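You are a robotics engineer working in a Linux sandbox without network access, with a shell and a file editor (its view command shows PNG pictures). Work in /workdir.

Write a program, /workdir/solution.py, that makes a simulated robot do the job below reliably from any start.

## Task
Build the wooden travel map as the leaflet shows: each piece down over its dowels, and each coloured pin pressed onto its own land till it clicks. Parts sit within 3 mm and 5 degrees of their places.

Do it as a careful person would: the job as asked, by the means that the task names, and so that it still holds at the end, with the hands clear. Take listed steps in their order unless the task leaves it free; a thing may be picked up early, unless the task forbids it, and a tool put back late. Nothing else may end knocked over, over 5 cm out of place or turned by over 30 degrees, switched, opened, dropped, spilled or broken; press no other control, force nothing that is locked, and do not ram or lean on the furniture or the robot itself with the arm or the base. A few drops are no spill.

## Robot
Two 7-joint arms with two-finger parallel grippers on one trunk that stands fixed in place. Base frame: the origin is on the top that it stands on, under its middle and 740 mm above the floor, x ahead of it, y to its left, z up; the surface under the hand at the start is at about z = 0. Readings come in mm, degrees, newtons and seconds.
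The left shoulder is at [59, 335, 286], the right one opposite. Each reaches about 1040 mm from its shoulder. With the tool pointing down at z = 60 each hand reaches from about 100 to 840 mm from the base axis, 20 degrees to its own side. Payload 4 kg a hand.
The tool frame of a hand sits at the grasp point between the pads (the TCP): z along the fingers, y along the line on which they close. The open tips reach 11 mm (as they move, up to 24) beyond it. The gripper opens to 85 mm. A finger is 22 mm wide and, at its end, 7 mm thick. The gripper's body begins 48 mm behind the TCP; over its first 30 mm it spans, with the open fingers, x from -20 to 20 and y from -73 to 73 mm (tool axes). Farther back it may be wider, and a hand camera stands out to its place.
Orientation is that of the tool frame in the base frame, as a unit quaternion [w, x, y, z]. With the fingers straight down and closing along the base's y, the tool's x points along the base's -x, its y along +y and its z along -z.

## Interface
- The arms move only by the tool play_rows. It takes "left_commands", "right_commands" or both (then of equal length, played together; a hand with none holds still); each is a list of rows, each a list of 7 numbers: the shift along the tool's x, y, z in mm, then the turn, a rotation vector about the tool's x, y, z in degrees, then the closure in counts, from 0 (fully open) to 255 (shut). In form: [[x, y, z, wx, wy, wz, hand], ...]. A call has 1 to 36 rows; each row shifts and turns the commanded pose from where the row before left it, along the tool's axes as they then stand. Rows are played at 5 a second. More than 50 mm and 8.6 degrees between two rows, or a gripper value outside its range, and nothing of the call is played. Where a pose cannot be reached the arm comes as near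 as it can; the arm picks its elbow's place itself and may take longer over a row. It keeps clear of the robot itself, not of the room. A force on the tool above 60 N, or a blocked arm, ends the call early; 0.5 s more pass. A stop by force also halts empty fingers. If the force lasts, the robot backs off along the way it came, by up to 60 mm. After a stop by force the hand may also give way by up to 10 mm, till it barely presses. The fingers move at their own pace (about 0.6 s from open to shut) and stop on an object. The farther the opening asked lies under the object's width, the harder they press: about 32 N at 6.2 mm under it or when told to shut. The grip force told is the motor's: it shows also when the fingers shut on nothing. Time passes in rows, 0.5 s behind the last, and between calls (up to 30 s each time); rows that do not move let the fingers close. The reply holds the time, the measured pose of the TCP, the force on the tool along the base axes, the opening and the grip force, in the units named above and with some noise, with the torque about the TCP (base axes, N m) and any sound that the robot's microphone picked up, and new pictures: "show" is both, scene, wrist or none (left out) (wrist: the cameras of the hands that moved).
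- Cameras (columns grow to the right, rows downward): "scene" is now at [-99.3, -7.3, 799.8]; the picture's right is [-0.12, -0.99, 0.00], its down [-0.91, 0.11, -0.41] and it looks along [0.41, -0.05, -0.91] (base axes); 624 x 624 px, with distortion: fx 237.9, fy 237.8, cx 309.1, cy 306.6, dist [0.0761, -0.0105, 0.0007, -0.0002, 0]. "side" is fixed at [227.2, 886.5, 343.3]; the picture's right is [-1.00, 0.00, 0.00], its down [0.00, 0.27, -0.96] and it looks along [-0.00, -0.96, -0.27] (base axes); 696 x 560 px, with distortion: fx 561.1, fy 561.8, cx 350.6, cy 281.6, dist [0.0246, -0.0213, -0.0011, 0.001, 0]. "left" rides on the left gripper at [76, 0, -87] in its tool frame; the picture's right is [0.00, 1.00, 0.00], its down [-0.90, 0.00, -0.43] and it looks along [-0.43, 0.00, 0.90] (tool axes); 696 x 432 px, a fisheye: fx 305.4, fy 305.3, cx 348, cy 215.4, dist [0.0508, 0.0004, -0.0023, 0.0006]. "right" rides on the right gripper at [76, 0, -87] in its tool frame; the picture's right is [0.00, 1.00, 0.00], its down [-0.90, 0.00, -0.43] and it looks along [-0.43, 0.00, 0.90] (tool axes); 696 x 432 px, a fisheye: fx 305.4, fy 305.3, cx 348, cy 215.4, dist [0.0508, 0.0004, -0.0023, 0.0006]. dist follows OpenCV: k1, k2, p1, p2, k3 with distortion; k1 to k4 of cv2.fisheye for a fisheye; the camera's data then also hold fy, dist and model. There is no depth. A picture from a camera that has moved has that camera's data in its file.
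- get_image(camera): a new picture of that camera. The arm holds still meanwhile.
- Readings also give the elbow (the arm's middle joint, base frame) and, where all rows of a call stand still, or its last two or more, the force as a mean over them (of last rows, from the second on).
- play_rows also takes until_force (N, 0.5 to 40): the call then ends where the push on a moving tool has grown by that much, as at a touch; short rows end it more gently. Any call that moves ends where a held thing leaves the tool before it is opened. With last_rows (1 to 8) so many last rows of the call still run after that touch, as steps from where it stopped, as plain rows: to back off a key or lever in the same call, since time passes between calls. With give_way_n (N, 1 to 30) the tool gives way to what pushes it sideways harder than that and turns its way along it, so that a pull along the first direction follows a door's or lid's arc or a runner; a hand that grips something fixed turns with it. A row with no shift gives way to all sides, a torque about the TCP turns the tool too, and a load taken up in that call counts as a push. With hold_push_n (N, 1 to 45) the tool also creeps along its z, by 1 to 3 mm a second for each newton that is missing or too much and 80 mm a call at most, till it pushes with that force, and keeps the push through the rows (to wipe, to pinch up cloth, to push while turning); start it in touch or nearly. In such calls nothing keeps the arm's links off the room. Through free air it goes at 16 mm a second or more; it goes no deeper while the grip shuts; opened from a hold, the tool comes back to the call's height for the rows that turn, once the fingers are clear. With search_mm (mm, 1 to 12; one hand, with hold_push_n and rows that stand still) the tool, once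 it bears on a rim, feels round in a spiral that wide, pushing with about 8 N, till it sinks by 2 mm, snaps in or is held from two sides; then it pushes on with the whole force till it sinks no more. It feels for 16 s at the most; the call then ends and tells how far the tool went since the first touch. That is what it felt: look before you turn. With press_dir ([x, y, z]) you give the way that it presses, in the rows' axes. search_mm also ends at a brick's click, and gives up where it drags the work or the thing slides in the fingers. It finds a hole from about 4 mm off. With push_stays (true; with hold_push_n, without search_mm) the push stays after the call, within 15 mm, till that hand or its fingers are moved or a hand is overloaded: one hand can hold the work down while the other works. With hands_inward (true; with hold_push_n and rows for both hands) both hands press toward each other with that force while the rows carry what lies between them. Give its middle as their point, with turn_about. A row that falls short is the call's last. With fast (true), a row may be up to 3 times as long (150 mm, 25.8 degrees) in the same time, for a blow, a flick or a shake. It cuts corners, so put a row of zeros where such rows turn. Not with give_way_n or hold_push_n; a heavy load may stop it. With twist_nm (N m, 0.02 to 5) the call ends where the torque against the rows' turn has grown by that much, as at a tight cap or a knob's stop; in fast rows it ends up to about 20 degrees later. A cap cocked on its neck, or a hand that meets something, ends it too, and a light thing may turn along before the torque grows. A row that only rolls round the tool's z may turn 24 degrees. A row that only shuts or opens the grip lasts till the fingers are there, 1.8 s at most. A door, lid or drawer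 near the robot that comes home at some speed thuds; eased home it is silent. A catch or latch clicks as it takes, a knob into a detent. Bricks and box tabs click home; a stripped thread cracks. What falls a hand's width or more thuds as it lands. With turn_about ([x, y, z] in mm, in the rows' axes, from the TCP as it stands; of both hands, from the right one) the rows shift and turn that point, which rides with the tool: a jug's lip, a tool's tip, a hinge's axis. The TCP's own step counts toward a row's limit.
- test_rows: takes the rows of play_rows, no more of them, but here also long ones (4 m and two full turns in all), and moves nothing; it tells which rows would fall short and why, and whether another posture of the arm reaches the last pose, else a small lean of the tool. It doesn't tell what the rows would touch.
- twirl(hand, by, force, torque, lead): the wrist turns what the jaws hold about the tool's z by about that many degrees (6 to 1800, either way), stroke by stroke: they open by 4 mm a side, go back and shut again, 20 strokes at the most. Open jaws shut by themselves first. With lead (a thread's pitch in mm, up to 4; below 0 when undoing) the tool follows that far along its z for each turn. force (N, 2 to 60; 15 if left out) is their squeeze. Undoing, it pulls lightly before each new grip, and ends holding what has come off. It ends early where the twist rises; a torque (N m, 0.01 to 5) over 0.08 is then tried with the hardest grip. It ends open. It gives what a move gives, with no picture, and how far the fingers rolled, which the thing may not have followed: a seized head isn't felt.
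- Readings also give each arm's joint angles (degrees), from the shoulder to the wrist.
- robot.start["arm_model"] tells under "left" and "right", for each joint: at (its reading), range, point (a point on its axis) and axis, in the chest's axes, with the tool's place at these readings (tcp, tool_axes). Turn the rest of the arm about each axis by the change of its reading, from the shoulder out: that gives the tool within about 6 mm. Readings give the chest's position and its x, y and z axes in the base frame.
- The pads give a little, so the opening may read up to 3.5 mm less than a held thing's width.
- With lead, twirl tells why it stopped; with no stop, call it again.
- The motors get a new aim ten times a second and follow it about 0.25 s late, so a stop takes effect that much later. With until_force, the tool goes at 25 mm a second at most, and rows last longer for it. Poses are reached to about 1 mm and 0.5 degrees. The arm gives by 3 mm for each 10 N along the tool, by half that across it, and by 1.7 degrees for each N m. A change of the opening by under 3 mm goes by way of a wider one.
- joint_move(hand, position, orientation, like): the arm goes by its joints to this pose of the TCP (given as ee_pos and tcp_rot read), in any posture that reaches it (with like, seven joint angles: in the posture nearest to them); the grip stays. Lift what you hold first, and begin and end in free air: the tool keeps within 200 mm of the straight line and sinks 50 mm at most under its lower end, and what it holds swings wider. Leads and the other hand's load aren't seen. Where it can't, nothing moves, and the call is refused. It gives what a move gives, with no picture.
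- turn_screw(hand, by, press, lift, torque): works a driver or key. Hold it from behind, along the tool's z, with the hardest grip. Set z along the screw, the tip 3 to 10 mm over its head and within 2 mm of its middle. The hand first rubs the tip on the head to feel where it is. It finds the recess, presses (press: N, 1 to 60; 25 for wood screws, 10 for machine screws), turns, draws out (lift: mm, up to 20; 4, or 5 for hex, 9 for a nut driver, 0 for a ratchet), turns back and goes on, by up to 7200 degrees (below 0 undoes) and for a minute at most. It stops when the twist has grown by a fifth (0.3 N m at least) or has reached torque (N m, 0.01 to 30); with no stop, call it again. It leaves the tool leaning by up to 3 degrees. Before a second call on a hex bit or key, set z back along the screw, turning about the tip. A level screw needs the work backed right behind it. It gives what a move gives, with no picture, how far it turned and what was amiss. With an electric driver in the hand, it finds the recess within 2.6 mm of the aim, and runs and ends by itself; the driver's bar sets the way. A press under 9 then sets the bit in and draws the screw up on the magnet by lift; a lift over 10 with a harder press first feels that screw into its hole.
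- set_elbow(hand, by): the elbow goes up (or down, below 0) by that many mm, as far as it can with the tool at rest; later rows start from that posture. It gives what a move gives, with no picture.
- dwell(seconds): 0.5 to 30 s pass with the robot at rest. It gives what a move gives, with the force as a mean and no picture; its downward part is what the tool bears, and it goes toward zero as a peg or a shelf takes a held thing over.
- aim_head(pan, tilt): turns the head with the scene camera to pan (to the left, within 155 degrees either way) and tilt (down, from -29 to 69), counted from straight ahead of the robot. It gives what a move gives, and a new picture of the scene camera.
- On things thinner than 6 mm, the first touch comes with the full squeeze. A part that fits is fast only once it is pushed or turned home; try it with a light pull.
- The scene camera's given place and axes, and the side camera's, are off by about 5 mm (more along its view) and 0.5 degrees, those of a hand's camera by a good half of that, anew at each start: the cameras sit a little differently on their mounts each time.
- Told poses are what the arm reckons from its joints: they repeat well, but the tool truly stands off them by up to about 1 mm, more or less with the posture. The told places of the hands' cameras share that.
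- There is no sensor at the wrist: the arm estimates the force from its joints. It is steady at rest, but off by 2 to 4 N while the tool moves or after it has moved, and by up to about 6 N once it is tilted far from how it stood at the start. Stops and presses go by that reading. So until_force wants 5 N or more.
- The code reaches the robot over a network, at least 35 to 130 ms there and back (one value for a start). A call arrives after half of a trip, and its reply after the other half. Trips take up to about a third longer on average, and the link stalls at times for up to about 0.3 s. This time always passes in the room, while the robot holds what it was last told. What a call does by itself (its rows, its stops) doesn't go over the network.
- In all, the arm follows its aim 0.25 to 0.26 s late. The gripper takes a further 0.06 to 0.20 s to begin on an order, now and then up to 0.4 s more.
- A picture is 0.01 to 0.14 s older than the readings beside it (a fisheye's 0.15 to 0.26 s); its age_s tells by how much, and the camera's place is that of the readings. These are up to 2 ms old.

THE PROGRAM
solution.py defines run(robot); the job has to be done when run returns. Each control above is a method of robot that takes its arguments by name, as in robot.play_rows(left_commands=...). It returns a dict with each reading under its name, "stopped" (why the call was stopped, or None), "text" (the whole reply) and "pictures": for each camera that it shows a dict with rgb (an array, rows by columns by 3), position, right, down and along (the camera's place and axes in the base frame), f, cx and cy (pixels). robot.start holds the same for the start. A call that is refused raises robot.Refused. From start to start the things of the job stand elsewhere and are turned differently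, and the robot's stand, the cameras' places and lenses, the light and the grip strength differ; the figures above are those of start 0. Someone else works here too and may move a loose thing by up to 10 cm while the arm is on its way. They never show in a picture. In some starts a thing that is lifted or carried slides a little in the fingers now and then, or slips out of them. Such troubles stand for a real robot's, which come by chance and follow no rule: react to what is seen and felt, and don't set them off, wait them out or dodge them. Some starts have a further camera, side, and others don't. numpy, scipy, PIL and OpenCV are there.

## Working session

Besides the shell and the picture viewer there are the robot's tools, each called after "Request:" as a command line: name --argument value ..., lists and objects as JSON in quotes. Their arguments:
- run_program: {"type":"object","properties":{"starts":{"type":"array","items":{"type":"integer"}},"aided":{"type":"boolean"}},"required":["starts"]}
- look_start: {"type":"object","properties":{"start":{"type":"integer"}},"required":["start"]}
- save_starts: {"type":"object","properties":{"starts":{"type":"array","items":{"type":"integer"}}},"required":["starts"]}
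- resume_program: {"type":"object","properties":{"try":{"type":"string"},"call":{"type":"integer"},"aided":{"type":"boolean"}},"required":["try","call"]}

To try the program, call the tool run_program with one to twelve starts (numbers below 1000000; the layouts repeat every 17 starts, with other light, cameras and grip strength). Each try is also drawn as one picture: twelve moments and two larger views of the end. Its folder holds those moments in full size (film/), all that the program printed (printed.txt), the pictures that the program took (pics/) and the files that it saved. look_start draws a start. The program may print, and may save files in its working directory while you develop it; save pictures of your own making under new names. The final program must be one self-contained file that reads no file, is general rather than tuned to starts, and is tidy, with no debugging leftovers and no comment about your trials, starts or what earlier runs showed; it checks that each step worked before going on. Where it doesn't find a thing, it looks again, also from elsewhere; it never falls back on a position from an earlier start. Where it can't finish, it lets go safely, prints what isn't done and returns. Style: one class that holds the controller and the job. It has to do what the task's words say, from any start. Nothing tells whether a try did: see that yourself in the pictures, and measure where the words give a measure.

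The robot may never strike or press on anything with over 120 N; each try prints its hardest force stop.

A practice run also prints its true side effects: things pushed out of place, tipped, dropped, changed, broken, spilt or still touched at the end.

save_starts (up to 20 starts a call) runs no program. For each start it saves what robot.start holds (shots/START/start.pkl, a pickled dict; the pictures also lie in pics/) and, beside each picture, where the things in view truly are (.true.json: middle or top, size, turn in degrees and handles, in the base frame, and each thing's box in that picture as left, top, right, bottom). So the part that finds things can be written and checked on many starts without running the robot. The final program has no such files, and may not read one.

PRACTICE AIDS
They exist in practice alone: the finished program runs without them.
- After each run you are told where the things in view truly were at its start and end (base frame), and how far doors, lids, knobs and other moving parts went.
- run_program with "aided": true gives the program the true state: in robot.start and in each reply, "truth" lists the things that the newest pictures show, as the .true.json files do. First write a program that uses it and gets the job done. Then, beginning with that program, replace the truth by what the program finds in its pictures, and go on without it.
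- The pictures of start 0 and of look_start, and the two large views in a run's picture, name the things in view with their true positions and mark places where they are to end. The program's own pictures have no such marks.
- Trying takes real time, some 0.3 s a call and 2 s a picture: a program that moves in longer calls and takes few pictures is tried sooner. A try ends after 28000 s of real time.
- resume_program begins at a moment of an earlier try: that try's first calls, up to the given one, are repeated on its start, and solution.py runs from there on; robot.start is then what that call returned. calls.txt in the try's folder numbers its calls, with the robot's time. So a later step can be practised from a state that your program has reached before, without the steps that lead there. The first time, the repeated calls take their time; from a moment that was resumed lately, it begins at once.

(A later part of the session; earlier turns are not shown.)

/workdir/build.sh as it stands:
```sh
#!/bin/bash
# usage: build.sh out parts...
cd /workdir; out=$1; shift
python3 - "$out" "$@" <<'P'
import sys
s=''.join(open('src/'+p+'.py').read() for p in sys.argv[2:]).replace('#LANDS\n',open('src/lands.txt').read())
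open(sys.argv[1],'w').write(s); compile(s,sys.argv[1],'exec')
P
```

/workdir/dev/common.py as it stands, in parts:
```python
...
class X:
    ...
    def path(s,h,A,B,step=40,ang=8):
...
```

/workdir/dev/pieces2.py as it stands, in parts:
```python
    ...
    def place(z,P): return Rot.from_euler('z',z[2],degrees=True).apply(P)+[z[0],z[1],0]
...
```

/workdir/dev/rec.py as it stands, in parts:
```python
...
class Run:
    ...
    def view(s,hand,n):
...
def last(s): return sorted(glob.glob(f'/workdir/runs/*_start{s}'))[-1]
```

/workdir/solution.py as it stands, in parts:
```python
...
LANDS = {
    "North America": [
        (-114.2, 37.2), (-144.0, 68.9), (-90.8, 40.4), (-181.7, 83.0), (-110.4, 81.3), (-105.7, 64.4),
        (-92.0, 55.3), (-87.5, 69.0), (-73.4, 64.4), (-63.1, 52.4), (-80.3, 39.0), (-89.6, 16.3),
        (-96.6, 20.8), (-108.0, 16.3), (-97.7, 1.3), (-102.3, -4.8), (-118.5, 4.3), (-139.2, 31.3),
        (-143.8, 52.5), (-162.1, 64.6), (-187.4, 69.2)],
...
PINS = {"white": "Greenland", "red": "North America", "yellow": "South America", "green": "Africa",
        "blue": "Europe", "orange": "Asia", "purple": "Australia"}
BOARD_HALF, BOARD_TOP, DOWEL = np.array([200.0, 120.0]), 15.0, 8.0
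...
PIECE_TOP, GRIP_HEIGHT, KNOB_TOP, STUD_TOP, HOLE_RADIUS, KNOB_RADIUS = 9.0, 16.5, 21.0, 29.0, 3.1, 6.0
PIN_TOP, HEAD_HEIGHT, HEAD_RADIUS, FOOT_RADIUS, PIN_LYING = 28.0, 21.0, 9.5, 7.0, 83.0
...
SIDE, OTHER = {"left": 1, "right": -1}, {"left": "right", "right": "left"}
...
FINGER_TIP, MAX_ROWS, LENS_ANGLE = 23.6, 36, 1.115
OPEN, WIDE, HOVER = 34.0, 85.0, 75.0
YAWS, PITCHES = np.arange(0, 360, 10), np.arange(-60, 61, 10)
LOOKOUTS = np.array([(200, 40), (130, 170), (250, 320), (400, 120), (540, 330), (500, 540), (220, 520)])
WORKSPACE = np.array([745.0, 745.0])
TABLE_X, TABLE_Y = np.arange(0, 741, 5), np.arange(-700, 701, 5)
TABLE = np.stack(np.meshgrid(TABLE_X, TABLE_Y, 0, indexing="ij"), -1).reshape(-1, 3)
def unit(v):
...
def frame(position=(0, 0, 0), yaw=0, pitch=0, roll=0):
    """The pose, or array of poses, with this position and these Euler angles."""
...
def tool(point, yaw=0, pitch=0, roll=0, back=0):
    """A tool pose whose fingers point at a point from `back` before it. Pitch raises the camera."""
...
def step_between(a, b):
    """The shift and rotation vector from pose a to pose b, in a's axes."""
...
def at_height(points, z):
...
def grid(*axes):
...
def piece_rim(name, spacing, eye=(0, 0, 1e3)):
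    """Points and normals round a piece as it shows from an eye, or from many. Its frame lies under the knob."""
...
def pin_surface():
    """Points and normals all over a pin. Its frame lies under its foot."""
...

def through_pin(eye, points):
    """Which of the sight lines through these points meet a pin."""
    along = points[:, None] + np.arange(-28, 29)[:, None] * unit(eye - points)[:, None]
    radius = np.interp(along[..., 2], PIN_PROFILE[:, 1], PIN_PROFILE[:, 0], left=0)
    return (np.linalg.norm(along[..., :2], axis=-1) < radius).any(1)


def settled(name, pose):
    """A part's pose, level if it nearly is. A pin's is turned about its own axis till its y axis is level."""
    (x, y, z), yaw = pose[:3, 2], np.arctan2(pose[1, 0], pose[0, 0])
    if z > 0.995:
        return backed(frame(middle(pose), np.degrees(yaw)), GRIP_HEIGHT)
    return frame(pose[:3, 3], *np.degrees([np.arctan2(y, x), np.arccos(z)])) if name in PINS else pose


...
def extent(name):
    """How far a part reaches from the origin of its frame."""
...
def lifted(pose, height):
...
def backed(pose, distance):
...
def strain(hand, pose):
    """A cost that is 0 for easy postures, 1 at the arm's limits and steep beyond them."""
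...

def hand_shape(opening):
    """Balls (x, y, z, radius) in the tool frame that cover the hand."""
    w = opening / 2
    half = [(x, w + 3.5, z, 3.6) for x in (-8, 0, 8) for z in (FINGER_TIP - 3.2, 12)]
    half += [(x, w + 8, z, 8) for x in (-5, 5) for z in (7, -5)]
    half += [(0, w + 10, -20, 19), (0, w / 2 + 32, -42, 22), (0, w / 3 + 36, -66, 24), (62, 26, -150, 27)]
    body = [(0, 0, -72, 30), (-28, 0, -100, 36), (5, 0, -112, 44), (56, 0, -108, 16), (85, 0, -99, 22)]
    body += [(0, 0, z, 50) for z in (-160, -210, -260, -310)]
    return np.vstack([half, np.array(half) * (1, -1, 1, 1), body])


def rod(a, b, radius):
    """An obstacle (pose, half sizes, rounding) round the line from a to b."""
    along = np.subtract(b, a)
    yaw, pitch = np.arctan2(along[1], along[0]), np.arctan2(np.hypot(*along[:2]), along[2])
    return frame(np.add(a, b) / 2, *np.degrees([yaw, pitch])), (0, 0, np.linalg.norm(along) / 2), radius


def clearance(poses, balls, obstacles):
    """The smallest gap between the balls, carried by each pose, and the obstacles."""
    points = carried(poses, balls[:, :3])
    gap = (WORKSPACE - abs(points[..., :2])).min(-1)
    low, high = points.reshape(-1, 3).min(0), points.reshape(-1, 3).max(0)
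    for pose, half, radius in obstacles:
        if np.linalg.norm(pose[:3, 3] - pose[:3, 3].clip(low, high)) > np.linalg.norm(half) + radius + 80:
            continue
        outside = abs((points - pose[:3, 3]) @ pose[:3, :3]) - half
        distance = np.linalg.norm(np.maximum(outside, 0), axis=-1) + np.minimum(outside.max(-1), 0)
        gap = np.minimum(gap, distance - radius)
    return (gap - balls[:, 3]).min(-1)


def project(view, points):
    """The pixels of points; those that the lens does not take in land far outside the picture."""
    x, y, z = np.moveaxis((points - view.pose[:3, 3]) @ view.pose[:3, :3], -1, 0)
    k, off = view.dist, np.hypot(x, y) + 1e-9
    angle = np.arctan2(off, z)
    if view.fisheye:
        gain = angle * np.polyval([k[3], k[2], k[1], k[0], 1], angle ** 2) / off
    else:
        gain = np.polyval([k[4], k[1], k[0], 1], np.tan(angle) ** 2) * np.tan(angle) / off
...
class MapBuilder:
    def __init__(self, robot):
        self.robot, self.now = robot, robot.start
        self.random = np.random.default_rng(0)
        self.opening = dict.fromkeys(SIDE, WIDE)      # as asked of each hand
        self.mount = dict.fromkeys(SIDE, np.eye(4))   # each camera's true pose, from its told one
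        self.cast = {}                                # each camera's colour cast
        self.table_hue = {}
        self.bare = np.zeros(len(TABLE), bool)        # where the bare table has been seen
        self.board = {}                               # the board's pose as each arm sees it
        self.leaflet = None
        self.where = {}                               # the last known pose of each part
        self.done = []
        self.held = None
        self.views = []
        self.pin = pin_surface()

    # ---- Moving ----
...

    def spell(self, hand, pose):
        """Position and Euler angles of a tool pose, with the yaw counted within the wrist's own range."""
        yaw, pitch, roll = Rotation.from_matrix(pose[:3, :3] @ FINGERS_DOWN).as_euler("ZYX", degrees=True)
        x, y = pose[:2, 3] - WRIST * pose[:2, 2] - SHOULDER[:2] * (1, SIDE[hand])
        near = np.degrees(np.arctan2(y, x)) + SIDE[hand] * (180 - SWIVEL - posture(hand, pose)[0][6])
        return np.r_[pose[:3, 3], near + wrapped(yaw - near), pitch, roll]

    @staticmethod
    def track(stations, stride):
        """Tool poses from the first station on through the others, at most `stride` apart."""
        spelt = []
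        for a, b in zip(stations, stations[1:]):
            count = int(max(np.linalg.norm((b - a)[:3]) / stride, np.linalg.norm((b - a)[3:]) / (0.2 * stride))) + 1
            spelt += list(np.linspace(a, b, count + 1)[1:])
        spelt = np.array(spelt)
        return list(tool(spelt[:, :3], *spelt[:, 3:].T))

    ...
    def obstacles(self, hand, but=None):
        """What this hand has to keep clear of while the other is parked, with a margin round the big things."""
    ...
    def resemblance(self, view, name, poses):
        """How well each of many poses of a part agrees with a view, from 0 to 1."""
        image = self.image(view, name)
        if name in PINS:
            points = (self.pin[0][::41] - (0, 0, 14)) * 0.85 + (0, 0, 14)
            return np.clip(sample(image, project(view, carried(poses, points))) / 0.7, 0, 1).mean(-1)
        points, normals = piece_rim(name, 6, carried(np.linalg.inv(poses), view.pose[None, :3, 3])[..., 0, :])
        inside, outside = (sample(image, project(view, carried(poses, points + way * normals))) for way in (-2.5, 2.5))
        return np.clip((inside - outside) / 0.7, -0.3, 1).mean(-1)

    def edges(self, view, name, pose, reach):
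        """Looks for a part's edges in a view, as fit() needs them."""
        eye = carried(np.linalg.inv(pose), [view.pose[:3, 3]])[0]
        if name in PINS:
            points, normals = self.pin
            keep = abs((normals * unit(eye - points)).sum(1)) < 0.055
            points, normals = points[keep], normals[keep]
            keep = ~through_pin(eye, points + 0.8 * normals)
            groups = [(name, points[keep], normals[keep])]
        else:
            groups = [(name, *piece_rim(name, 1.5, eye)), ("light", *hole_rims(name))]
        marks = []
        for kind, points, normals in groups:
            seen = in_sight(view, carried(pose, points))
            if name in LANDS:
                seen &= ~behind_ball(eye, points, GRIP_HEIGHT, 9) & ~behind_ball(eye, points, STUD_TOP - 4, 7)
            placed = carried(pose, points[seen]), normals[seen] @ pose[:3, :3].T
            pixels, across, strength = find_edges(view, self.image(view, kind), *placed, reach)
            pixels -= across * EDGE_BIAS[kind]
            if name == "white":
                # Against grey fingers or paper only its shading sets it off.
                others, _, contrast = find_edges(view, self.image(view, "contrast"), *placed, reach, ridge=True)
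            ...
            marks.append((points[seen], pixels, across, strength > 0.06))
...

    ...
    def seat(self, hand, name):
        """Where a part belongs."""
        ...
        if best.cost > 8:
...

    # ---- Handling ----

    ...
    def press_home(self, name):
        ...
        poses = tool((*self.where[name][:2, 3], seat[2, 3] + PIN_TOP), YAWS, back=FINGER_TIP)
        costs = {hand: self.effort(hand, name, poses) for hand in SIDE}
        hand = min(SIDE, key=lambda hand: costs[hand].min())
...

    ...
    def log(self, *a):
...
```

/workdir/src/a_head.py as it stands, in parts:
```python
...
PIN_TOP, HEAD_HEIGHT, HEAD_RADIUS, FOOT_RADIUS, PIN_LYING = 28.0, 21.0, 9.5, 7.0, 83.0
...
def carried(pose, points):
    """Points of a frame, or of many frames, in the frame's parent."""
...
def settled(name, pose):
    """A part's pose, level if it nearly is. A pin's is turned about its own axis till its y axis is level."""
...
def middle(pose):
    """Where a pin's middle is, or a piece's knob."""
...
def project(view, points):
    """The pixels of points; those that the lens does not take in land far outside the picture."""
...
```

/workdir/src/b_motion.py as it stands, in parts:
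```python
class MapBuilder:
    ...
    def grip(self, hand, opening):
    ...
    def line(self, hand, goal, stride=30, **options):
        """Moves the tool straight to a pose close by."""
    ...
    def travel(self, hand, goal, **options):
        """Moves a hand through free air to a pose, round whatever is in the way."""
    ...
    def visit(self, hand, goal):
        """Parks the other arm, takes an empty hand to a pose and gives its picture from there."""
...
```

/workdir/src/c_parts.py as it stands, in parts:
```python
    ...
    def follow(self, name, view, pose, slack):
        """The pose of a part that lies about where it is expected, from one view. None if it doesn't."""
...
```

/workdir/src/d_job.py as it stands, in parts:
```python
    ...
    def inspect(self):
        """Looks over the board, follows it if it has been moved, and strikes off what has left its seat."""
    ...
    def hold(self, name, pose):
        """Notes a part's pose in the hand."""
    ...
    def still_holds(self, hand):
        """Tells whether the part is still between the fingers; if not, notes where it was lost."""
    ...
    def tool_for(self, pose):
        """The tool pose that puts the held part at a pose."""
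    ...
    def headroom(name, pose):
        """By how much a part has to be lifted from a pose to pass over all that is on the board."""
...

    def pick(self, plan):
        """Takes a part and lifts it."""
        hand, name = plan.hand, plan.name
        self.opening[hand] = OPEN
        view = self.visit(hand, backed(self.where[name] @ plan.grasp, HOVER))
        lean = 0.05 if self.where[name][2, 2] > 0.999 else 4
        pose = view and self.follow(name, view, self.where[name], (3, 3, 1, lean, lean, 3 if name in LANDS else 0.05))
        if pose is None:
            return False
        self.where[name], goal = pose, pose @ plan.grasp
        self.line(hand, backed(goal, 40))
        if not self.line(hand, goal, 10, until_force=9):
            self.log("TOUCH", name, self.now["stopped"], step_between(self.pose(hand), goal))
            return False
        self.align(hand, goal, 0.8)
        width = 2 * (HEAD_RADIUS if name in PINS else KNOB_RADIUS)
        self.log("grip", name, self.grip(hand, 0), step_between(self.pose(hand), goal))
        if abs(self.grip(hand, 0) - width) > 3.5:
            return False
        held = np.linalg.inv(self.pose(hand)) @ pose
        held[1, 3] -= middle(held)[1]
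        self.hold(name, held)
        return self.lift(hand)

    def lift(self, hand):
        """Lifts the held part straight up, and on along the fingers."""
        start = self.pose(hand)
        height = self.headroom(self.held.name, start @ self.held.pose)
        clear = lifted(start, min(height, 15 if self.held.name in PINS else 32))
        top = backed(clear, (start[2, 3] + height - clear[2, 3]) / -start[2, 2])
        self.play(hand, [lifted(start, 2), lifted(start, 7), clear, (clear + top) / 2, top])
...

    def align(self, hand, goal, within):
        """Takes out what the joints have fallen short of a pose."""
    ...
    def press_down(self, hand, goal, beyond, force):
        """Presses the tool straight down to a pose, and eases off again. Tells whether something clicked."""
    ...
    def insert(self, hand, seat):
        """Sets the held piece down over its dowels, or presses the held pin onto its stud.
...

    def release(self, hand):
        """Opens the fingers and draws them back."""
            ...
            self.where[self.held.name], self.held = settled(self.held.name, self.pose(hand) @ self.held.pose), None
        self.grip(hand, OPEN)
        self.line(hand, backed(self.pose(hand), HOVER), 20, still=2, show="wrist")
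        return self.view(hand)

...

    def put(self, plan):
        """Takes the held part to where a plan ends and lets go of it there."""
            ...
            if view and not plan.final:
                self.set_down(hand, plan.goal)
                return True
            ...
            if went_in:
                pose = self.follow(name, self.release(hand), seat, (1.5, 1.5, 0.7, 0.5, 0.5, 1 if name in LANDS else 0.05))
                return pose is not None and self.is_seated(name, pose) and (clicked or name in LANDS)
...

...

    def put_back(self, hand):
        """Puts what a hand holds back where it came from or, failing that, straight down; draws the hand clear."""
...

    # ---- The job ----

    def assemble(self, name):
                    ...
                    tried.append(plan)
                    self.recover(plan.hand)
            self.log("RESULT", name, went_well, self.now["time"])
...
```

View /workdir/tmp/m.png

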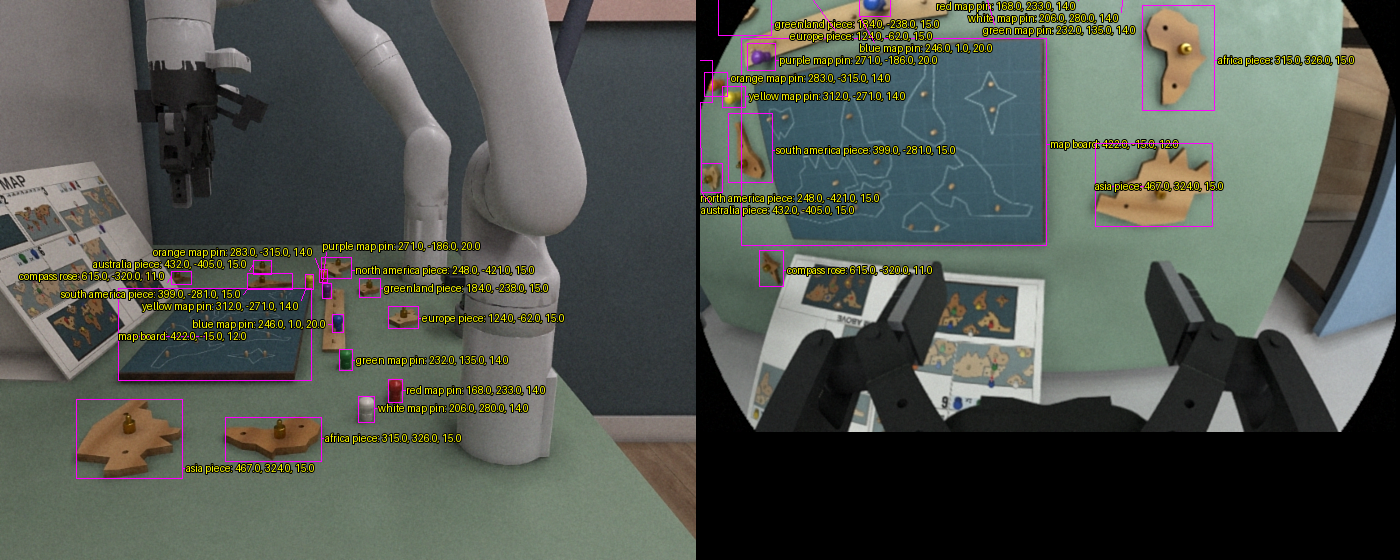

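```bash
cd /workdir && cat > tmp/f.py <<'E'
import sys; sys.path.insert(0,'/workdir/dev')
from rec import *
R=Run(last(23)); f=[f for f in R.follows if f['name']=='white' and not f['held']][0]
v=R.view(f['hand'],f['n']); print(v.opening)
im=cv2.resize(np.clip(v.rgb*1.8,0,255).astype(np.uint8),None,fx=3,fy=3,interpolation=cv2.INTER_CUBIC)
w=v.opening/2
for z in (23.6,15,7,0,-7,-14):
    for y,c in ((w,(255,0,0)),(w+7,(0,255,0)),(w+16,(255,255,0))):
        for s in (1,-1):
            p=project(v,carried(v.tool,[(11,s*y,z)]))[0]*3+1
            cv2.circle(im,tuple(int(a) for a in p),2,c,-1)
cv2.imwrite('/workdir/tmp/m.png',im[650:,600:1500,::-1])
E
python3 tmp/f.py
```

```text
33.5
```

View /workdir/tmp/m.png

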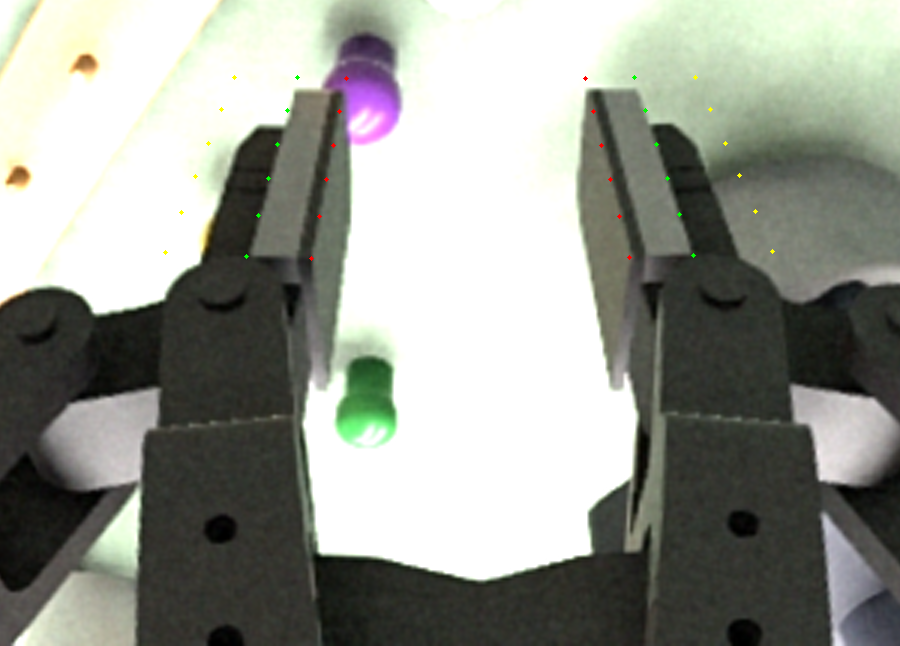

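```bash
cd /workdir && cp -r src src_v3 && cp solution.py tmp/sol_v3.py && python3 - <<'E'
import re
def sub(path, old, new):
    s=open(path).read(); assert s.count(old)==1, (path, old[:50], s.count(old)); open(path,'w').write(s.replace(old,new))
def between(path, a, b, new):
    s=open(path).read(); i=s.index(a); j=s.index(b,i); open(path,'w').write(s[:i]+new+s[j:])
A,B,C,D=['src/'+n+'.py' for n in ('a_head','b_motion','c_parts','d_job')]
between(A,'def hand_shape(opening):','def rod(','''def hand_shape(opening):
    """Balls (x, y, z, radius) in the tool frame that cover the hand, at one opening or at each of many."""
    finger = [(x, 3.5, z, 3.6) for x in (-8, 0, 8) for z in (FINGER_TIP - 3.2, 10)]
    finger += [(0, 7.5, 8, 7), (-5, 8, -4, 8), (5, 8, -4, 8), (0, 10, -20, 19)]
    half = np.array(finger + [(0, 32, -42, 22), (0, 36, -66, 24), (62, 26, -150, 27)])
    half = half + np.multiply.outer(opening, np.outer([1 / 2] * len(finger) + [1 / 4, 1 / 6, 0], (0, 1, 0, 0)))
    body = [(0, 0, -72, 30), (-28, 0, -100, 36), (5, 0, -112, 44), (56, 0, -108, 16), (85, 0, -99, 22)]
    body += [(0, 0, z, 50) for z in (-160, -210, -260, -310)]
    return np.concatenate([half, half * (1, -1, 1, 1), np.broadcast_to(body, (*np.shape(opening), len(body), 4))], -2)


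def tilt(pose):
    """By how much a tool leans from straight down."""
    return np.degrees(np.arccos(np.clip(-pose[..., 2, 2], -1, 1)))


def knob_grasps():
    """Ways to take a piece: tool poses in its frame, the widths gripped, the openings before, and the costs."""
    grasps = tool((0, 0, GRIP_HEIGHT), *grid(YAWS, PITCHES).T)
    slant = grasps[:, 2, 0]
    depth = (GRIP_HEIGHT - PIECE_TOP - 2.3 - (11 - 7 * abs(slant)) * abs(slant)) / -grasps[:, 2, 2]
    grasps = grasps @ frame(np.c_[7 * slant, 0 * depth, depth - FINGER_TIP])
    same = np.ones(len(grasps))
    return grasps, 2 * KNOB_RADIUS * same, OPEN * same, np.clip(4 - depth, 0, None) ** 2 / 8 + 100 * (depth < 0.5)


def pin_grasps(pose, ground):
    """The same for a pin, which may lie anyhow and hard by something: ground is a map of the heights round it."""
    grasps = tool((0, 0, HEAD_HEIGHT), *grid(YAWS, np.arange(-180, 180, 10)).T)
    if pose[2, 2] < UPRIGHT:
        head = carried(pose, [(0, 0, HEAD_HEIGHT)])[0]
        grasps = np.concatenate([grasps, np.linalg.inv(pose) @ tool(head, *grid(YAWS, (-20, 0, 20)).T)])
    grasps = grasps[(tilt(pose @ grasps) < MAX_TILT) & (abs((pose @ grasps)[:, 2, 1]) < 0.4)]
    which, aside, slack = grid(np.arange(len(grasps)), (0, -6, 6), (OPEN - 2 * HEAD_RADIUS, 6)).T
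    grasps = grasps[which.astype(int)]
    skew, spread = grasps[:, 2, 1], (PIN_POINTS - (0, 0, HEAD_HEIGHT)) @ grasps[:, :3, 1].T
    width = np.ptp(spread, axis=0)
    shift = np.clip(7 * (pose @ grasps)[:, 2, 0] + aside, -7, 7), spread.min(0) + width / 2, 0 * width
    grasps = grasps @ frame(np.transpose(shift))
    # The fingers go as deep as their corners, open or shut, stay clear of the ground.
    corners = np.array([(x, y, 0, share) for x in (-11, -4, 4, 11) for y, share in ((0, 0), (0, 1), (7.5, 1))]
                       + [(-6, 14, -9, 1), (6, 14, -9, 1)])
    corners = corners[:, :3] + (width[:, None] + slack[:, None] * corners[:, 3])[..., None] * (0, 0.5, 0)
    corners = carried(pose @ grasps, np.concatenate([corners, corners * (1, -1, 1)], 1))
    depths = np.arange(-8, 11.1)
    corners = corners + depths[:, None, None, None] * (pose @ grasps)[:, None, :3, 2]
    cells = tuple(np.moveaxis(np.rint(corners[..., :2] + WORKSPACE).astype(int).clip(0, len(ground) - 1), -1, 0))
    ground = np.maximum(ground, np.float32(carried(pose, PIN_POINTS)[:, 2].min()))
    clear = [(corners[..., 2] > cv2.dilate(ground, np.ones((size, size)))[cells] + 1).all(-1) for size in (3, 7)]
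    depth, safe_depth = depths[0] - 1 + np.cumprod(clear, axis=1).sum(1)
    cost = np.clip(4 + 2 * abs(skew) - depth, 0, None) ** 2 / 8 + 100 * (depth < 1) + (depth - safe_depth) / 4
    cost += abs(aside) / 15 + 0.7 * (slack < 10) + abs(skew) * (1 + 6 * np.sqrt(np.clip(1 - skew ** 2, 0, 1)))
    return grasps @ frame(np.outer(depth - FINGER_TIP, (0, 0, 1))), width, width + slack, cost


''')
sub(A,"points = carried(poses, balls[:, :3])\n    gap = (WORKSPACE","points = carried(poses, balls[..., :3])\n    gap = (WORKSPACE")
sub(A,"return (gap - balls[:, 3]).min(-1)","return (gap - balls[..., 3]).min(-1)")
sub(A,"WORKSPACE = np.array([745.0, 745.0])","WORKSPACE = 745")
sub(A,"OPEN, WIDE, HOVER = 34.0, 85.0, 75.0","OPEN, WIDE, HOVER, MAX_TILT, UPRIGHT = 34.0, 85.0, 75.0, 56.0, 0.995")
sub(A,"    if z > 0.995:","    if z > UPRIGHT:")
sub(A,'''def through_pin(''','''PIN_POINTS, PIN_NORMALS = pin_surface()


def through_pin(''')
sub(B,"        self.pin = pin_surface()\n","")
sub(C,"self.pin[0][::41]","PIN_POINTS[::41]")
sub(C,"""            points, normals = self.pin
            keep = abs((normals * unit(eye - points)).sum(1)) < 0.055
            points, normals = points[keep], normals[keep]
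""","""            keep = abs((PIN_NORMALS * unit(eye - PIN_POINTS)).sum(1)) < 0.055
            points, normals = PIN_POINTS[keep], PIN_NORMALS[keep]
""")
between(D,"    @staticmethod\n    def grasps(","    # ---- Handling",'''    def ground(self):
        """A map of the heights of the board and the pieces, in cells of 1 mm all over the workspace."""
        outlines = [carried(self.board["left"], at_height(BOARD_HALF * [(1, 1), (1, -1), (-1, -1), (-1, 1)], 0))]
        outlines += [carried(pose, piece_rim(name, 10)[0]) for name, pose in self.where.items() if name in LANDS]
        heights = np.zeros((2 * WORKSPACE,) * 2, np.float32)
        for outline in sorted(outlines, key=lambda outline: outline[:, 2].max()):
            cv2.fillPoly(heights, [np.int32(np.rint(outline[:, 1::-1] + WORKSPACE))], outline[:, 2].max())
        return heights

    def effort(self, hand, name, poses, openings):
        """The cost of working at each of these tool poses: of coming along the fingers, and of lifting."""
        stations = np.stack([poses, backed(poses, HOVER / 2), backed(poses, HOVER), lifted(poses, 25)])
        cost = 3 * strain(hand, stations).max(0) + (tilt(poses) / 30) ** 2
        usable = (cost < 9) & (tilt(poses) < MAX_TILT)
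        if usable.any():
            balls = hand_shape(np.broadcast_to(openings, usable.shape)[usable])
            gap = clearance(stations[:, usable], balls, self.obstacles(hand, name)).min(0)
            cost[usable] += np.clip(8 - gap, 0, None) ** 2 / 12 + 100 * (gap < 0.5)
        return cost + 100 * ~usable

    def transfer(self, name, start, tried=(), places=None, onward=0):
        """The cheapest way to take a part, in one grasp, to its seat or to one of some places, each with its onward cost."""
        grasps, widths, openings, grip_cost = pin_grasps(start, self.ground()) if name in PINS else knob_grasps()
        plans = []
        for hand in SIDE:
            # A pin may be turned about its axis on the way to its seat, a piece may not.
            ends = self.seat(hand, name) @ frame(yaw=YAWS if name in PINS else [0]) if places is None else places
            taking = grip_cost + self.effort(hand, name, start @ grasps, openings)
            for plan in tried:
                likeness = (plan.tool[:3, :3] * (start @ grasps)[:, :3, :3]).sum((1, 2))
                taking += 2 * (plan.hand == hand) * np.clip(likeness - 2, 0, 1)
            taking += 100 * (tilt(ends[0] @ grasps) > MAX_TILT)
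            taking += 100 * (abs(grasps[:, 2, 1]) > 0.01) * (ends[0, 2, 2] > UPRIGHT)
            few = np.argsort(taking + self.random.uniform(0, 1.5, len(taking)))[:2500 // len(ends)]
            swing = np.array([np.linalg.norm(step_between(start, end)[3:]) for end in ends])
            cost = taking[few] + self.effort(hand, name, ends[:, None] @ grasps[few], openings[few])
            cost += (swing / 200 + onward)[:, None]
            end, i = ends[cost.min(1).argmin()], few[cost.min(0).argmin()]
            plans.append(SimpleNamespace(name=name, hand=hand, cost=cost.min(), grasp=grasps[i], width=widths[i],
                                         opening=openings[i], tool=start @ grasps[i], goal=end, final=places is None))
        return min(plans, key=lambda plan: plan.cost)

    def free_places(self, name):
        """Some poses on the bare table, near its middle, with room for a part. A fallen pin lies in them."""
        room = ndimage.distance_transform_edt(np.pad(self.bare.reshape(len(TABLE_X), -1), 1))[1:-1, 1:-1].ravel() * 5
        for other, pose in self.where.items():
            if other != name:
                room = np.minimum(room, np.linalg.norm(TABLE - pose[:3, 3], axis=1) - extent(other))
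        off_board = (abs(carried(np.linalg.inv(self.board["left"]), TABLE)[:, :2]) - BOARD_HALF).max(1)
        spots = TABLE[np.minimum(room, off_board) > extent(name) + 15]
        remoteness = np.linalg.norm(spots - (350, 0, 0), axis=1) * self.random.uniform(1, 6, len(spots))
        spots = spots[np.argsort(remoteness)[:16]]
        yaws = self.random.uniform(0, 360, len(spots))
        if name in PINS and self.where[name][2, 2] < UPRIGHT:
            return backed(frame(spots + (0, 0, HEAD_RADIUS), yaws, PIN_LYING), HEAD_HEIGHT)
        return frame(spots, yaws)

    def plan(self, name, tried):
        """How to take a part to its seat or, if that is too hard, first to a better place. None if there is no way."""
        best = self.transfer(name, self.where[name], tried)
        places = self.free_places(name) if best.cost > 10 else ()
        if len(places):
            onward = np.array([2 + self.transfer(name, place).cost for place in places])
            best = min(best, self.transfer(name, self.where[name], tried, places, onward), key=lambda plan: plan.cost)
        self.log("plan", name, best.hand, best.cost, best.final, best.opening, self.spell(best.hand, best.tool), self.spell(best.hand, best.goal @ best.grasp))
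        return best if best.cost < 100 else None

''')
sub(D,"costs = {hand: self.effort(hand, name, poses) for hand in SIDE}","costs = {hand: self.effort(hand, name, poses, 0) for hand in SIDE}")
E
./build.sh solution.py a_head b_motion c_parts d_job t_dev
cat > dev/mc.py <<'E'
import sys; sys.path.insert(0,'/workdir/dev')
from rec import *
import solution as S
from solution import *
R=Run('/workdir/runs/011_start23'); m=R.m
m.now=dict(time=0)
rng=np.random.default_rng(int(sys.argv[2]))
mode=sys.argv[1]
for n in LANDS: m.where[n]=m.seat('left',n)
order=list(PINS)
def rest(p,yaw,g):
    best=None
    for t in np.arange(50,121,3):
        pose=frame((*p,0),yaw,t)@frame((0,0,-16))
        P=carried(pose,PIN_POINTS[::7]); z=(g[tuple(np.rint(P[:,:2]+745).astype(int).T)]-P[:,2]).max()
        if best is None or z<best[0]: best=(z,lifted(pose,z))
    return best
g=m.ground(); out=[]
for k in range(int(sys.argv[3])):
    i=rng.integers(7); name=order[i]
    for n in PINS: m.where.pop(n,None)
    for n in order[:i]: m.where[n]=m.seat('left',n)
    while True:
        if mode=='on': q=rng.uniform(-1,1,2)*(BOARD_HALF-8)
        else:
            q=rng.uniform(-1,1,2)*(BOARD_HALF+30)
            if (abs(q)-BOARD_HALF).max()<5: continue
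        p=carried(m.board['left'],[(*q,0)])[0,:2]
        z,pose=rest(p,rng.uniform(0,360),g)
        # stable: lower than the neighbours
        if mode=='on' and not(z<24.7 or 32.5<z<33.7): continue
        if mode!='on' and z>9.6: continue
        if clearance(pose,np.array([(0,0,7,7),(0,0,21,9.5)]),[o for j,o in enumerate(m.obstacles('left',name)) if j!=7])>0: break
    m.where[name]=pose
    t=time.time(); pl=m.plan(name,[])
    print(name,np.round(q),'z %.1f'%z, 'NONE' if pl is None else '%s %.1f %s open %.0f skew %.2f tilt %.0f depth %.0f'%(pl.hand,pl.cost,pl.final,pl.opening,pl.grasp[2,1],tilt(pl.tool),FINGER_TIP-(np.linalg.inv(pl.grasp)@(0,0,21,1))[2]),'%.1fs'%(time.time()-t),flush=True)
E
python3 dev/mc.py on 0 12 & python3 dev/mc.py edge 0 12 > tmp/e.txt; wait; cat tmp/e.txt
```

```text
orange [88. 10.] z 32.9 right 4.7 True open 34 skew 0.00 tilt 40 depth 5 0.8s
blue [ 121. -111.] z 24.3 right 6.9 True open 34 skew -0.00 tilt 44 depth 2 0.7s
green [ 88. -73.] z 24.3 right 7.2 True open 34 skew -0.00 tilt 34 depth 2 0.7s
white [ 16. -45.] z 32.8 right 4.6 True open 34 skew 0.00 tilt 46 depth 5 0.5s
yellow [ 44. -26.] z 33.0 left 8.6 False open 44 skew -0.99 tilt 0 depth 8 9.5s
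white [185.  42.] z 24.3 left 7.6 True open 34 skew 0.00 tilt 33 depth 5 0.5s
orange [ 27. -40.] z 33.0 left 4.4 True open 34 skew 0.00 tilt 43 depth 5 0.8s
blue [-62. -24.] z 32.8 right 8.9 True open 34 skew 0.00 tilt 33 depth 1 0.8s
red [ 47. -93.] z 24.3 right 5.4 True open 34 skew 0.00 tilt 43 depth 2 0.5s
red [110. -58.] z 24.3 right 7.8 True open 34 skew -0.00 tilt 34 depth 2 0.4s
white [-63. -78.] z 32.8 right 4.9 True open 34 skew 0.00 tilt 49 depth 5 0.5s
white [114. -60.] z 24.3 right 6.9 True open 34 skew -0.00 tilt 33 depth 1 0.6s
orange [-106. -138.] z 8.8 left 7.0 True open 34 skew -0.00 tilt 33 depth 7 0.7s
blue [-229.  107.] z 8.8 left 7.4 False open 25 skew 0.00 tilt 10 depth 4 9.9s
orange [ -36. -142.] z 8.8 right 10.0 False open 39 skew -0.42 tilt 0 depth 8 10.2s
orange [229. 144.] z 8.8 right 4.8 True open 34 skew 0.00 tilt 53 depth 6 0.5s
purple [-138.  133.] z 8.8 left 12.4 False open 45 skew -0.85 tilt 0 depth 8 8.8s
blue [ 55. 149.] z 8.8 left 9.7 False open 34 skew 0.00 tilt 12 depth 2 9.2s
white [-223.  109.] z 8.8 left 8.3 False open 44 skew -0.99 tilt 0 depth 8 7.3s
green [ 198. -138.] z 8.8 left 8.9 False open 36 skew -0.23 tilt 0 depth 8 8.5s
red [-217.   66.] z 8.8 left 8.9 False open 44 skew -0.99 tilt 0 depth 8 7.6s
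blue [-32. 140.] z 8.8 left 8.0 False open 34 skew 0.00 tilt 10 depth 4 9.2s
orange [ 58. 138.] z 8.8 left 11.5 False open 45 skew 0.83 tilt 0 depth 8 9.3s
red [ 152. -147.] z 8.8 right 5.1 True open 25 skew 0.00 tilt 43 depth 5 0.5s
```

```bash
cd /workdir && cat > dev/ed.py <<'E'
def sub(path, old, new):
    s=open(path).read(); assert s.count(old)==1, (path, old[:50], s.count(old)); open(path,'w').write(s.replace(old,new))
def between(path, a, b, new):
    s=open(path).read(); i=s.index(a); j=s.index(b,i); open(path,'w').write(s[:i]+new+s[j:])
A,B,C,D=['/workdir/src/'+n+'.py' for n in ('a_head','b_motion','c_parts','d_job')]
E
cd dev && python3 - <<'E'
from ed import *
sub(A,"depths = np.arange(-8, 11.1)","depths = np.arange(-8, 11.1, 0.5)")
sub(A,"[cells] + 1).all(-1)","[cells] + 1.4).all(-1)")
sub(A,"depth, safe_depth = depths[0] - 1 + np.cumprod(clear, axis=1).sum(1)","depth, safe_depth = depths[np.maximum(np.cumprod(clear, axis=1).sum(1) - 1, 0)]")
sub(A,"cost = np.clip(4 + 2 * abs(skew) - depth, 0, None) ** 2 / 8 + 100","cost = np.clip(5 + 2 * abs(skew) - depth, 0, None) ** 2 / 4 + 100")
between(D,"    def pick(self, plan):","    def lift(",'''    def pick(self, plan):
        """Takes a part and lifts it."""
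        hand, name = plan.hand, plan.name
        self.opening[hand] = plan.opening
        view = self.visit(hand, backed(self.where[name] @ plan.grasp, HOVER))
        lean = 0.05 if self.where[name][2, 2] > 0.999 else 4
        pose = view and self.follow(name, view, self.where[name], (3, 3, 1, lean, lean, 3 if name in LANDS else 0.05))
        if pose is None:
            return False
        self.where[name], goal = pose, pose @ plan.grasp
        self.line(hand, backed(goal, 40))
        if self.line(hand, goal, 10, until_force=9):
            self.align(hand, goal, 0.8)
        else:
            # A finger has met something low. That will do if the pads have come past the part's widest.
            self.log("TOUCH", name, self.now["stopped"], step_between(self.pose(hand), goal))
            widest = carried(np.linalg.inv(self.pose(hand)) @ pose, [(0, 0, HEAD_HEIGHT if name in PINS else GRIP_HEIGHT)])
            if widest[0, 2] > FINGER_TIP - 2:
                return False
            self.line(hand, backed(self.pose(hand), 1))
        width = self.grip(hand, 0)
        self.log("grip", name, width, step_between(self.pose(hand), goal))
        if not (2 * FOOT_RADIUS if name in PINS else plan.width) - 3.5 < width < plan.width + 3.5:
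            return False
        held = np.linalg.inv(self.pose(hand)) @ pose
        held[1, 3] = np.linalg.inv(plan.grasp)[1, 3] + middle(np.linalg.inv(plan.grasp) - held)[1] - (np.linalg.inv(plan.grasp) - held)[1, 3]
        self.hold(name, held)
        return self.lift(hand)

''')
sub(D,"        held[1, 3] = np.linalg.inv(plan.grasp)[1, 3] + middle(np.linalg.inv(plan.grasp) - held)[1] - (np.linalg.inv(plan.grasp) - held)[1, 3]\n","        held[1, 3] += (middle(np.linalg.inv(plan.grasp)) - middle(held))[1]\n")
sub(D,"        self.grip(hand, OPEN)\n        self.line(hand, backed(self.pose(hand), HOVER), 20","        self.grip(hand, self.now[hand + \"_opening\"] + 12 if self.opening[hand] == 0 else self.opening[hand])\n        self.line(hand, backed(self.pose(hand), HOVER), 20")
E
cd ..; grep -n "grip " runs/011_start2[137]/log.txt | awk '{print $3,$4,$5,$6}' | tr '\n' ';' | cut -c1-1200; echo; grep -E "locate|try" runs/011_start23/log.txt | tail -12 | cut -c1-150
```

```text
grip North America 12.8;grip Greenland 0.0 [;grip Greenland 12.8 [;grip Greenland 13.2 [;grip Europe 12.8 [-0.3;grip Asia 12.8 [;grip Africa 12.8 [-0.68;grip Africa 12.8 [;grip South America 12.8;grip South America 12.8;grip Australia 12.8 [-0.03;grip compass rose 12.8;grip white 18.5 [-0.04;grip red 18.7 [-0.28;grip yellow 18.7 [;grip green 18.7 [-0.3;grip blue 18.5 [;grip blue 18.7 [;grip orange 18.7 [-0.03;grip Australia 12.8 [-0.14;grip purple 18.7 [-0.11;grip North America 12.7;grip North America 12.7;grip Greenland 12.7 [-0.24;grip Europe 12.7 [;grip Asia 12.7 [;grip Africa 12.7 [-0.38;grip South America 12.7;grip Australia 12.7 [;grip compass rose 12.7;grip white 18.9 [;grip red 18.9 [;grip yellow 18.3 [-0.56;grip green 18.9 [-0.08;grip North America 12.8;grip Greenland 12.8 [-0.05;grip Europe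 12.8 [-0.53;grip Asia 12.8 [;grip Africa 12.8 [-0.75;grip South America 12.8;grip Australia 12.8 [-0.06;grip compass rose 12.8;grip white 18.8 [-0.17;grip red 18.8 [-0.33;grip yellow 18.8 [;grip green 18.8 [;grip blue 18.8 [-0.31;grip orange 18.4 [-0.25;grip purple 18.8 [-0.03;

 1065   try white True [0.56 0.54 0.63 0.9 ] [474.68 129.    43.47] 0.51
 1065   try white True [0.36 0.67 0.74 0.99] [458.16  97.59  60.27] -0.33
 1065 locate white 0.8 [467.13 113.86  35.67]
 1065   try red False [1.   1.   0.97] [412.88 176.75  36.67] 1.0
 1065 locate red 0.99 [412.88 176.75  36.67]
 1065   try yellow False [0.72 0.78 0.9  0.81] [339.01 114.09  34.76] 1.0
 1065   try yellow False [0.31 0.51 0.2 ] [307.72 196.83  -4.87] 1.0
 1065   try yellow True [0.49 0.53 0.22 0.34] [334.41 129.63  44.78] 0.35
 1065   try yellow True [0.48 0.41 0.71 0.88] [342.74  96.11  52.34] 0.12
 1065   try yellow True [0.26 0.39 0.29] [307.06 215.88   9.68] 0.36
 1065   try yellow True [0.27 0.28 0.1 ] [316.71 178.58  16.08] 0.12
 1065 locate yellow 0.83 [339.01 114.09  34.76]
```

```bash
cd /workdir && cd dev && python3 - <<'E'
from ed import *
between(D,"    def release(self, hand):","    def put(self, plan):",'''    def release(self, plan):
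        """Opens the fingers as they were before the grip and draws them back. Gives the picture from there."""
        hand = plan.hand
        if self.held:
            self.where[self.held.name], self.held = settled(self.held.name, self.pose(hand) @ self.held.pose), None
        self.grip(hand, plan.opening)
        self.line(hand, backed(self.pose(hand), HOVER), 20, still=2, show="wrist")
        return self.view(hand)

    def set_down(self, plan, place):
        """Lowers the held part till it rests at a place, and lets go."""
        self.line(plan.hand, self.tool_for(lifted(place, 12)), 12, until_force=9)
        if self.still_holds(plan.hand):
            self.press_down(plan.hand, self.tool_for(place), 2.5, 7)
        self.release(plan)

''')
sub(D,"self.set_down(hand, plan.goal)","self.set_down(plan, plan.goal)")
sub(D,"self.follow(name, self.release(hand), seat","self.follow(name, self.release(plan), seat")
between(D,"    def put_back(self, hand):","    # ---- The job",'''    def put_back(self, plan):
        """Puts what the hand holds back where it came from or, failing that, straight down; draws the hand clear."""
        hand = plan.hand
        if self.still_holds(hand):
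            place = self.where[plan.name]
            if not self.travel(hand, self.tool_for(lifted(place, self.headroom(plan.name, place)))) and self.held:
                place = self.pose(hand) @ self.held.pose
                place[2, 3] = 0
            if self.still_holds(hand):
                self.set_down(plan, place)
        if self.pose(hand)[2, 3] < 100:
            self.release(plan)

    def recover(self, plan):
        """After a move has failed. If it wasn't for a lost part, the board may not be as it was."""
        doubtful = self.still_holds(plan.hand)
        self.put_back(plan)
        if doubtful:
            self.inspect()

''')
sub(D,"self.recover(plan.hand)","self.recover(plan)")
E
cd ..; grep -v "  try" runs/011_start21/log.txt | awk '$1>565 && $1<730' | cut -c1-140 | head -70; grep -B6 -A3 "grip Greenland 0.0" runs/011_start21/log.txt | cut -c1-140
```

```text
  572 follow green 1.0 [ 0.18 -0.32  0.58 -0.   -0.01 -0.  ] 0.99
  575 align [-0.32  0.15  0.65  0.22 -0.13 -0.08]
  576 grip green 18.7 [-0.3   0.24  0.65  0.22 -0.13 -0.08]
  582 follow green 0.91 [-0.01  0.75  0.72  2.76  0.17 -0.  ] 0.8
  582 follow Africa 0.79 [ 0.86  0.37  0.76 -0.02  0.01  0.48] 0.7
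  582 follow Africa 0.79 [ 0.86  0.37  0.76 -0.02  0.01  0.48] 0.7
  582 seat green [0.   0.   0.76] [  0.55  -3.93 -34.62  -3.02  -0.27  -0.01]
  584 align [-0.24  0.23 -0.31 -0.04 -0.21  0.  ]
  587 lower -1.82 False True [-2.9 -2.6 11.2] [-0.1  0.7]
  591 follow green 0.74 [ 1.02  0.65 -0.62 -0.25  0.09 -0.  ] 0.81
  591 follow green 0.75 [ 1.01  0.64 -0.62 -0.25  0.09 -0.  ] 0.81
  591 RESULT green True 590.9
  591 plan blue left 0.01 True [ 213.73 -110.01   33.54  119.01    0.      0.  ] [462.93  63.01  69.55 117.57   0.12  -0.03]
  601 follow blue 1.0 [ 0.82 -0.8   0.26  0.   -0.01  0.  ] 0.95
  604 align [ 0.02  0.27 -0.3   0.12  0.2  -0.19]
  606 grip blue 18.5 [ 0.06  0.41 -0.3   0.12  0.2   0.32]
  612 follow blue 0.73 [ 0.22  1.08 -0.3  -0.45  0.95  0.  ] 0.84
  612 follow blue 0.74 [ 0.23  1.09 -0.31 -0.45  0.92  0.  ] 0.84
  612 follow Europe 0.57 [-1.59 -0.39  0.46 -0.01  0.03  0.15] 0.39
  612 follow Europe 0.57 [-1.59 -0.39  0.43 -0.01  0.03  0.15] 0.39
  621 lower -0.49 False False [1.1 0.8 5. ] [ 0.2 -0.7]
  636 locate Europe 0.84 [462.76  63.36  15.68]
  636 locate Asia 0.78 [446.77 -14.94  15.98]
  636 locate Australia 0.8 [339.88 -52.84  18.81]
  636 locate compass rose 0.92 [352.27 246.63  15.16]
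  636 locate white 0.89 [490.91 139.6   35.26]
  636 locate red 0.97 [447.51 212.99  36.22]
  636 locate yellow 0.83 [365.92 162.3   34.7 ]
  636 locate green 0.81 [394.69  72.5   36.16]
  636 BOARD [406.    99.37  14.81] 11
  636 RESULT blue False 636.3
  653 locate blue 0.99 [ 214.15 -110.53   -1.74]
  653 plan blue left 0.0 True [ 214.15 -110.53   31.86   38.18    0.      0.  ] [463.12  63.89  69.55  37.66  -0.01  -0.12]
  656 follow blue 0.94 [-0.02  0.21  0.97  0.    0.   -0.  ] 0.97
  659 align [-0.14  0.49  0.27  0.03 -0.11 -0.26]
  661 grip blue 18.7 [ 0.42  0.42 -0.03  0.1   0.04 -0.26]
  667 follow blue 0.61 [ 0.27  0.48 -0.13 -1.37 -0.95  0.  ] 0.82
  667 follow blue 0.67 [-0.28  1.36 -0.12  1.4   0.15 -0.  ] 0.83
  667 follow Europe 0.93 [-0.12 -0.64  0.21  0.02  0.   -0.17] 0.8
  667 seat blue [ 0.   -0.    0.21] [ -0.66  -2.18 -34.12  -1.37  -0.31  -0.  ]
  670 align [ 0.11  0.5  -0.98 -0.17  0.26  0.  ]
  673 lower -1.27 False True [-1.4  1.  11.2] [ 0.3 -0.2]
  677 follow blue 0.82 [ 0.45 -0.86 -0.4   0.33 -0.18 -0.  ] 0.86
  677 RESULT blue True 676.8
  677 plan orange left 0.02 True [  61.77 -111.24   34.04  121.55    0.      0.  ] [445.55 -14.64  69.65 117.66   0.12  -0.03]
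  680 follow orange 1.0 [ 0.28 -1.47  0.03 -0.   -0.   -0.  ] 0.89
  684 align [-0.11  0.17  0.33  0.06  0.11 -0.11]
  685 grip orange 18.7 [-0.03  0.23  0.33  0.06  0.11 -0.11]
  692 follow orange 0.91 [ 0.51 -0.1   0.47  1.59  0.51  0.  ] 0.86
  692 follow Asia 0.73 [ 0.35  1.21  1.01  0.16  0.   -0.16] 0.63
  692 follow Asia 0.73 [ 0.35  1.21  1.02  0.16  0.   -0.16] 0.63
  692 seat orange [-0.    0.    1.01] [  1.89  -2.66 -34.01  -1.67  -0.59  -0.01]
  694 align [ 0.07  0.02  0.61  0.14 -0.14 -0.09]
  697 lower -0.29 True True [0.7 0.5 0.6] [ 0.7 -1.1]
  700 follow orange 0.88 [-0.03 -0.37 -0.16 -0.32  0.06 -0.  ] 0.95
  700 RESULT orange True 700.5
  711 locate compass rose 0.92 [352.64 245.83  16.05]
  711 locate white 0.86 [490.86 139.11  36.13]
  711 locate red 1.0 [447.54 212.29  36.84]
  711 locate yellow 0.88 [366.16 162.08  35.31]
  711 locate green 0.82 [394.79  71.99  37.06]
  711 locate blue 0.89 [463.1   62.65  36.96]
  711 locate orange 0.91 [446.37 -14.77  35.62]
  711 BOARD [406.    98.93  14.81] 13
  711 plan Australia right 0.0 True [339.88 -52.84  53.71 -91.75   0.     0.  ] [339.15 -52.99  50.98 -92.38  -0.03   0.01]
  722 follow Australia 0.98 [-0.46 -1.39 -0.95  0.    0.   -0.07] 0.93
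  725 align [ 0.16 -0.21  0.24 -0.08  0.08  0.36]
  727 grip Australia 12.8 [-0.14 -0.3   0.14 -0.01 -0.32  0.36]
  135 lower 0.08 True False [ 1.1 -1.1  1.5] [0.2 0. ]
  138 follow North America 0.88 [ 0.1   0.48  0.26  0.17 -0.18  0.45] 0.87
  138 RESULT North America True 138.0
  138 plan Greenland right 0.0 True [ 501.43 -176.85   36.02 -234.92    0.      0.  ] [490.71 141.71  50.9  -91.79  -0.03   0.01]
  146 follow Greenland 0.99 [ 0.17  0.18  0.25 -0.   -0.   -0.4 ] 0.97
  149 align [ 0.28 -0.02  0.63 -0.05 -0.1  -0.12]
  150 grip Greenland 0.0 [ 0.3   0.48  0.12 -0.51  0.26 -0.22]
  155 RESULT Greenland False 154.8
  165   try Greenland False [1. 1. 1.] [ 577.93 -147.05    0.26] 1.0
  165 locate Greenland 1.0 [ 577.93 -147.05    0.26]
```

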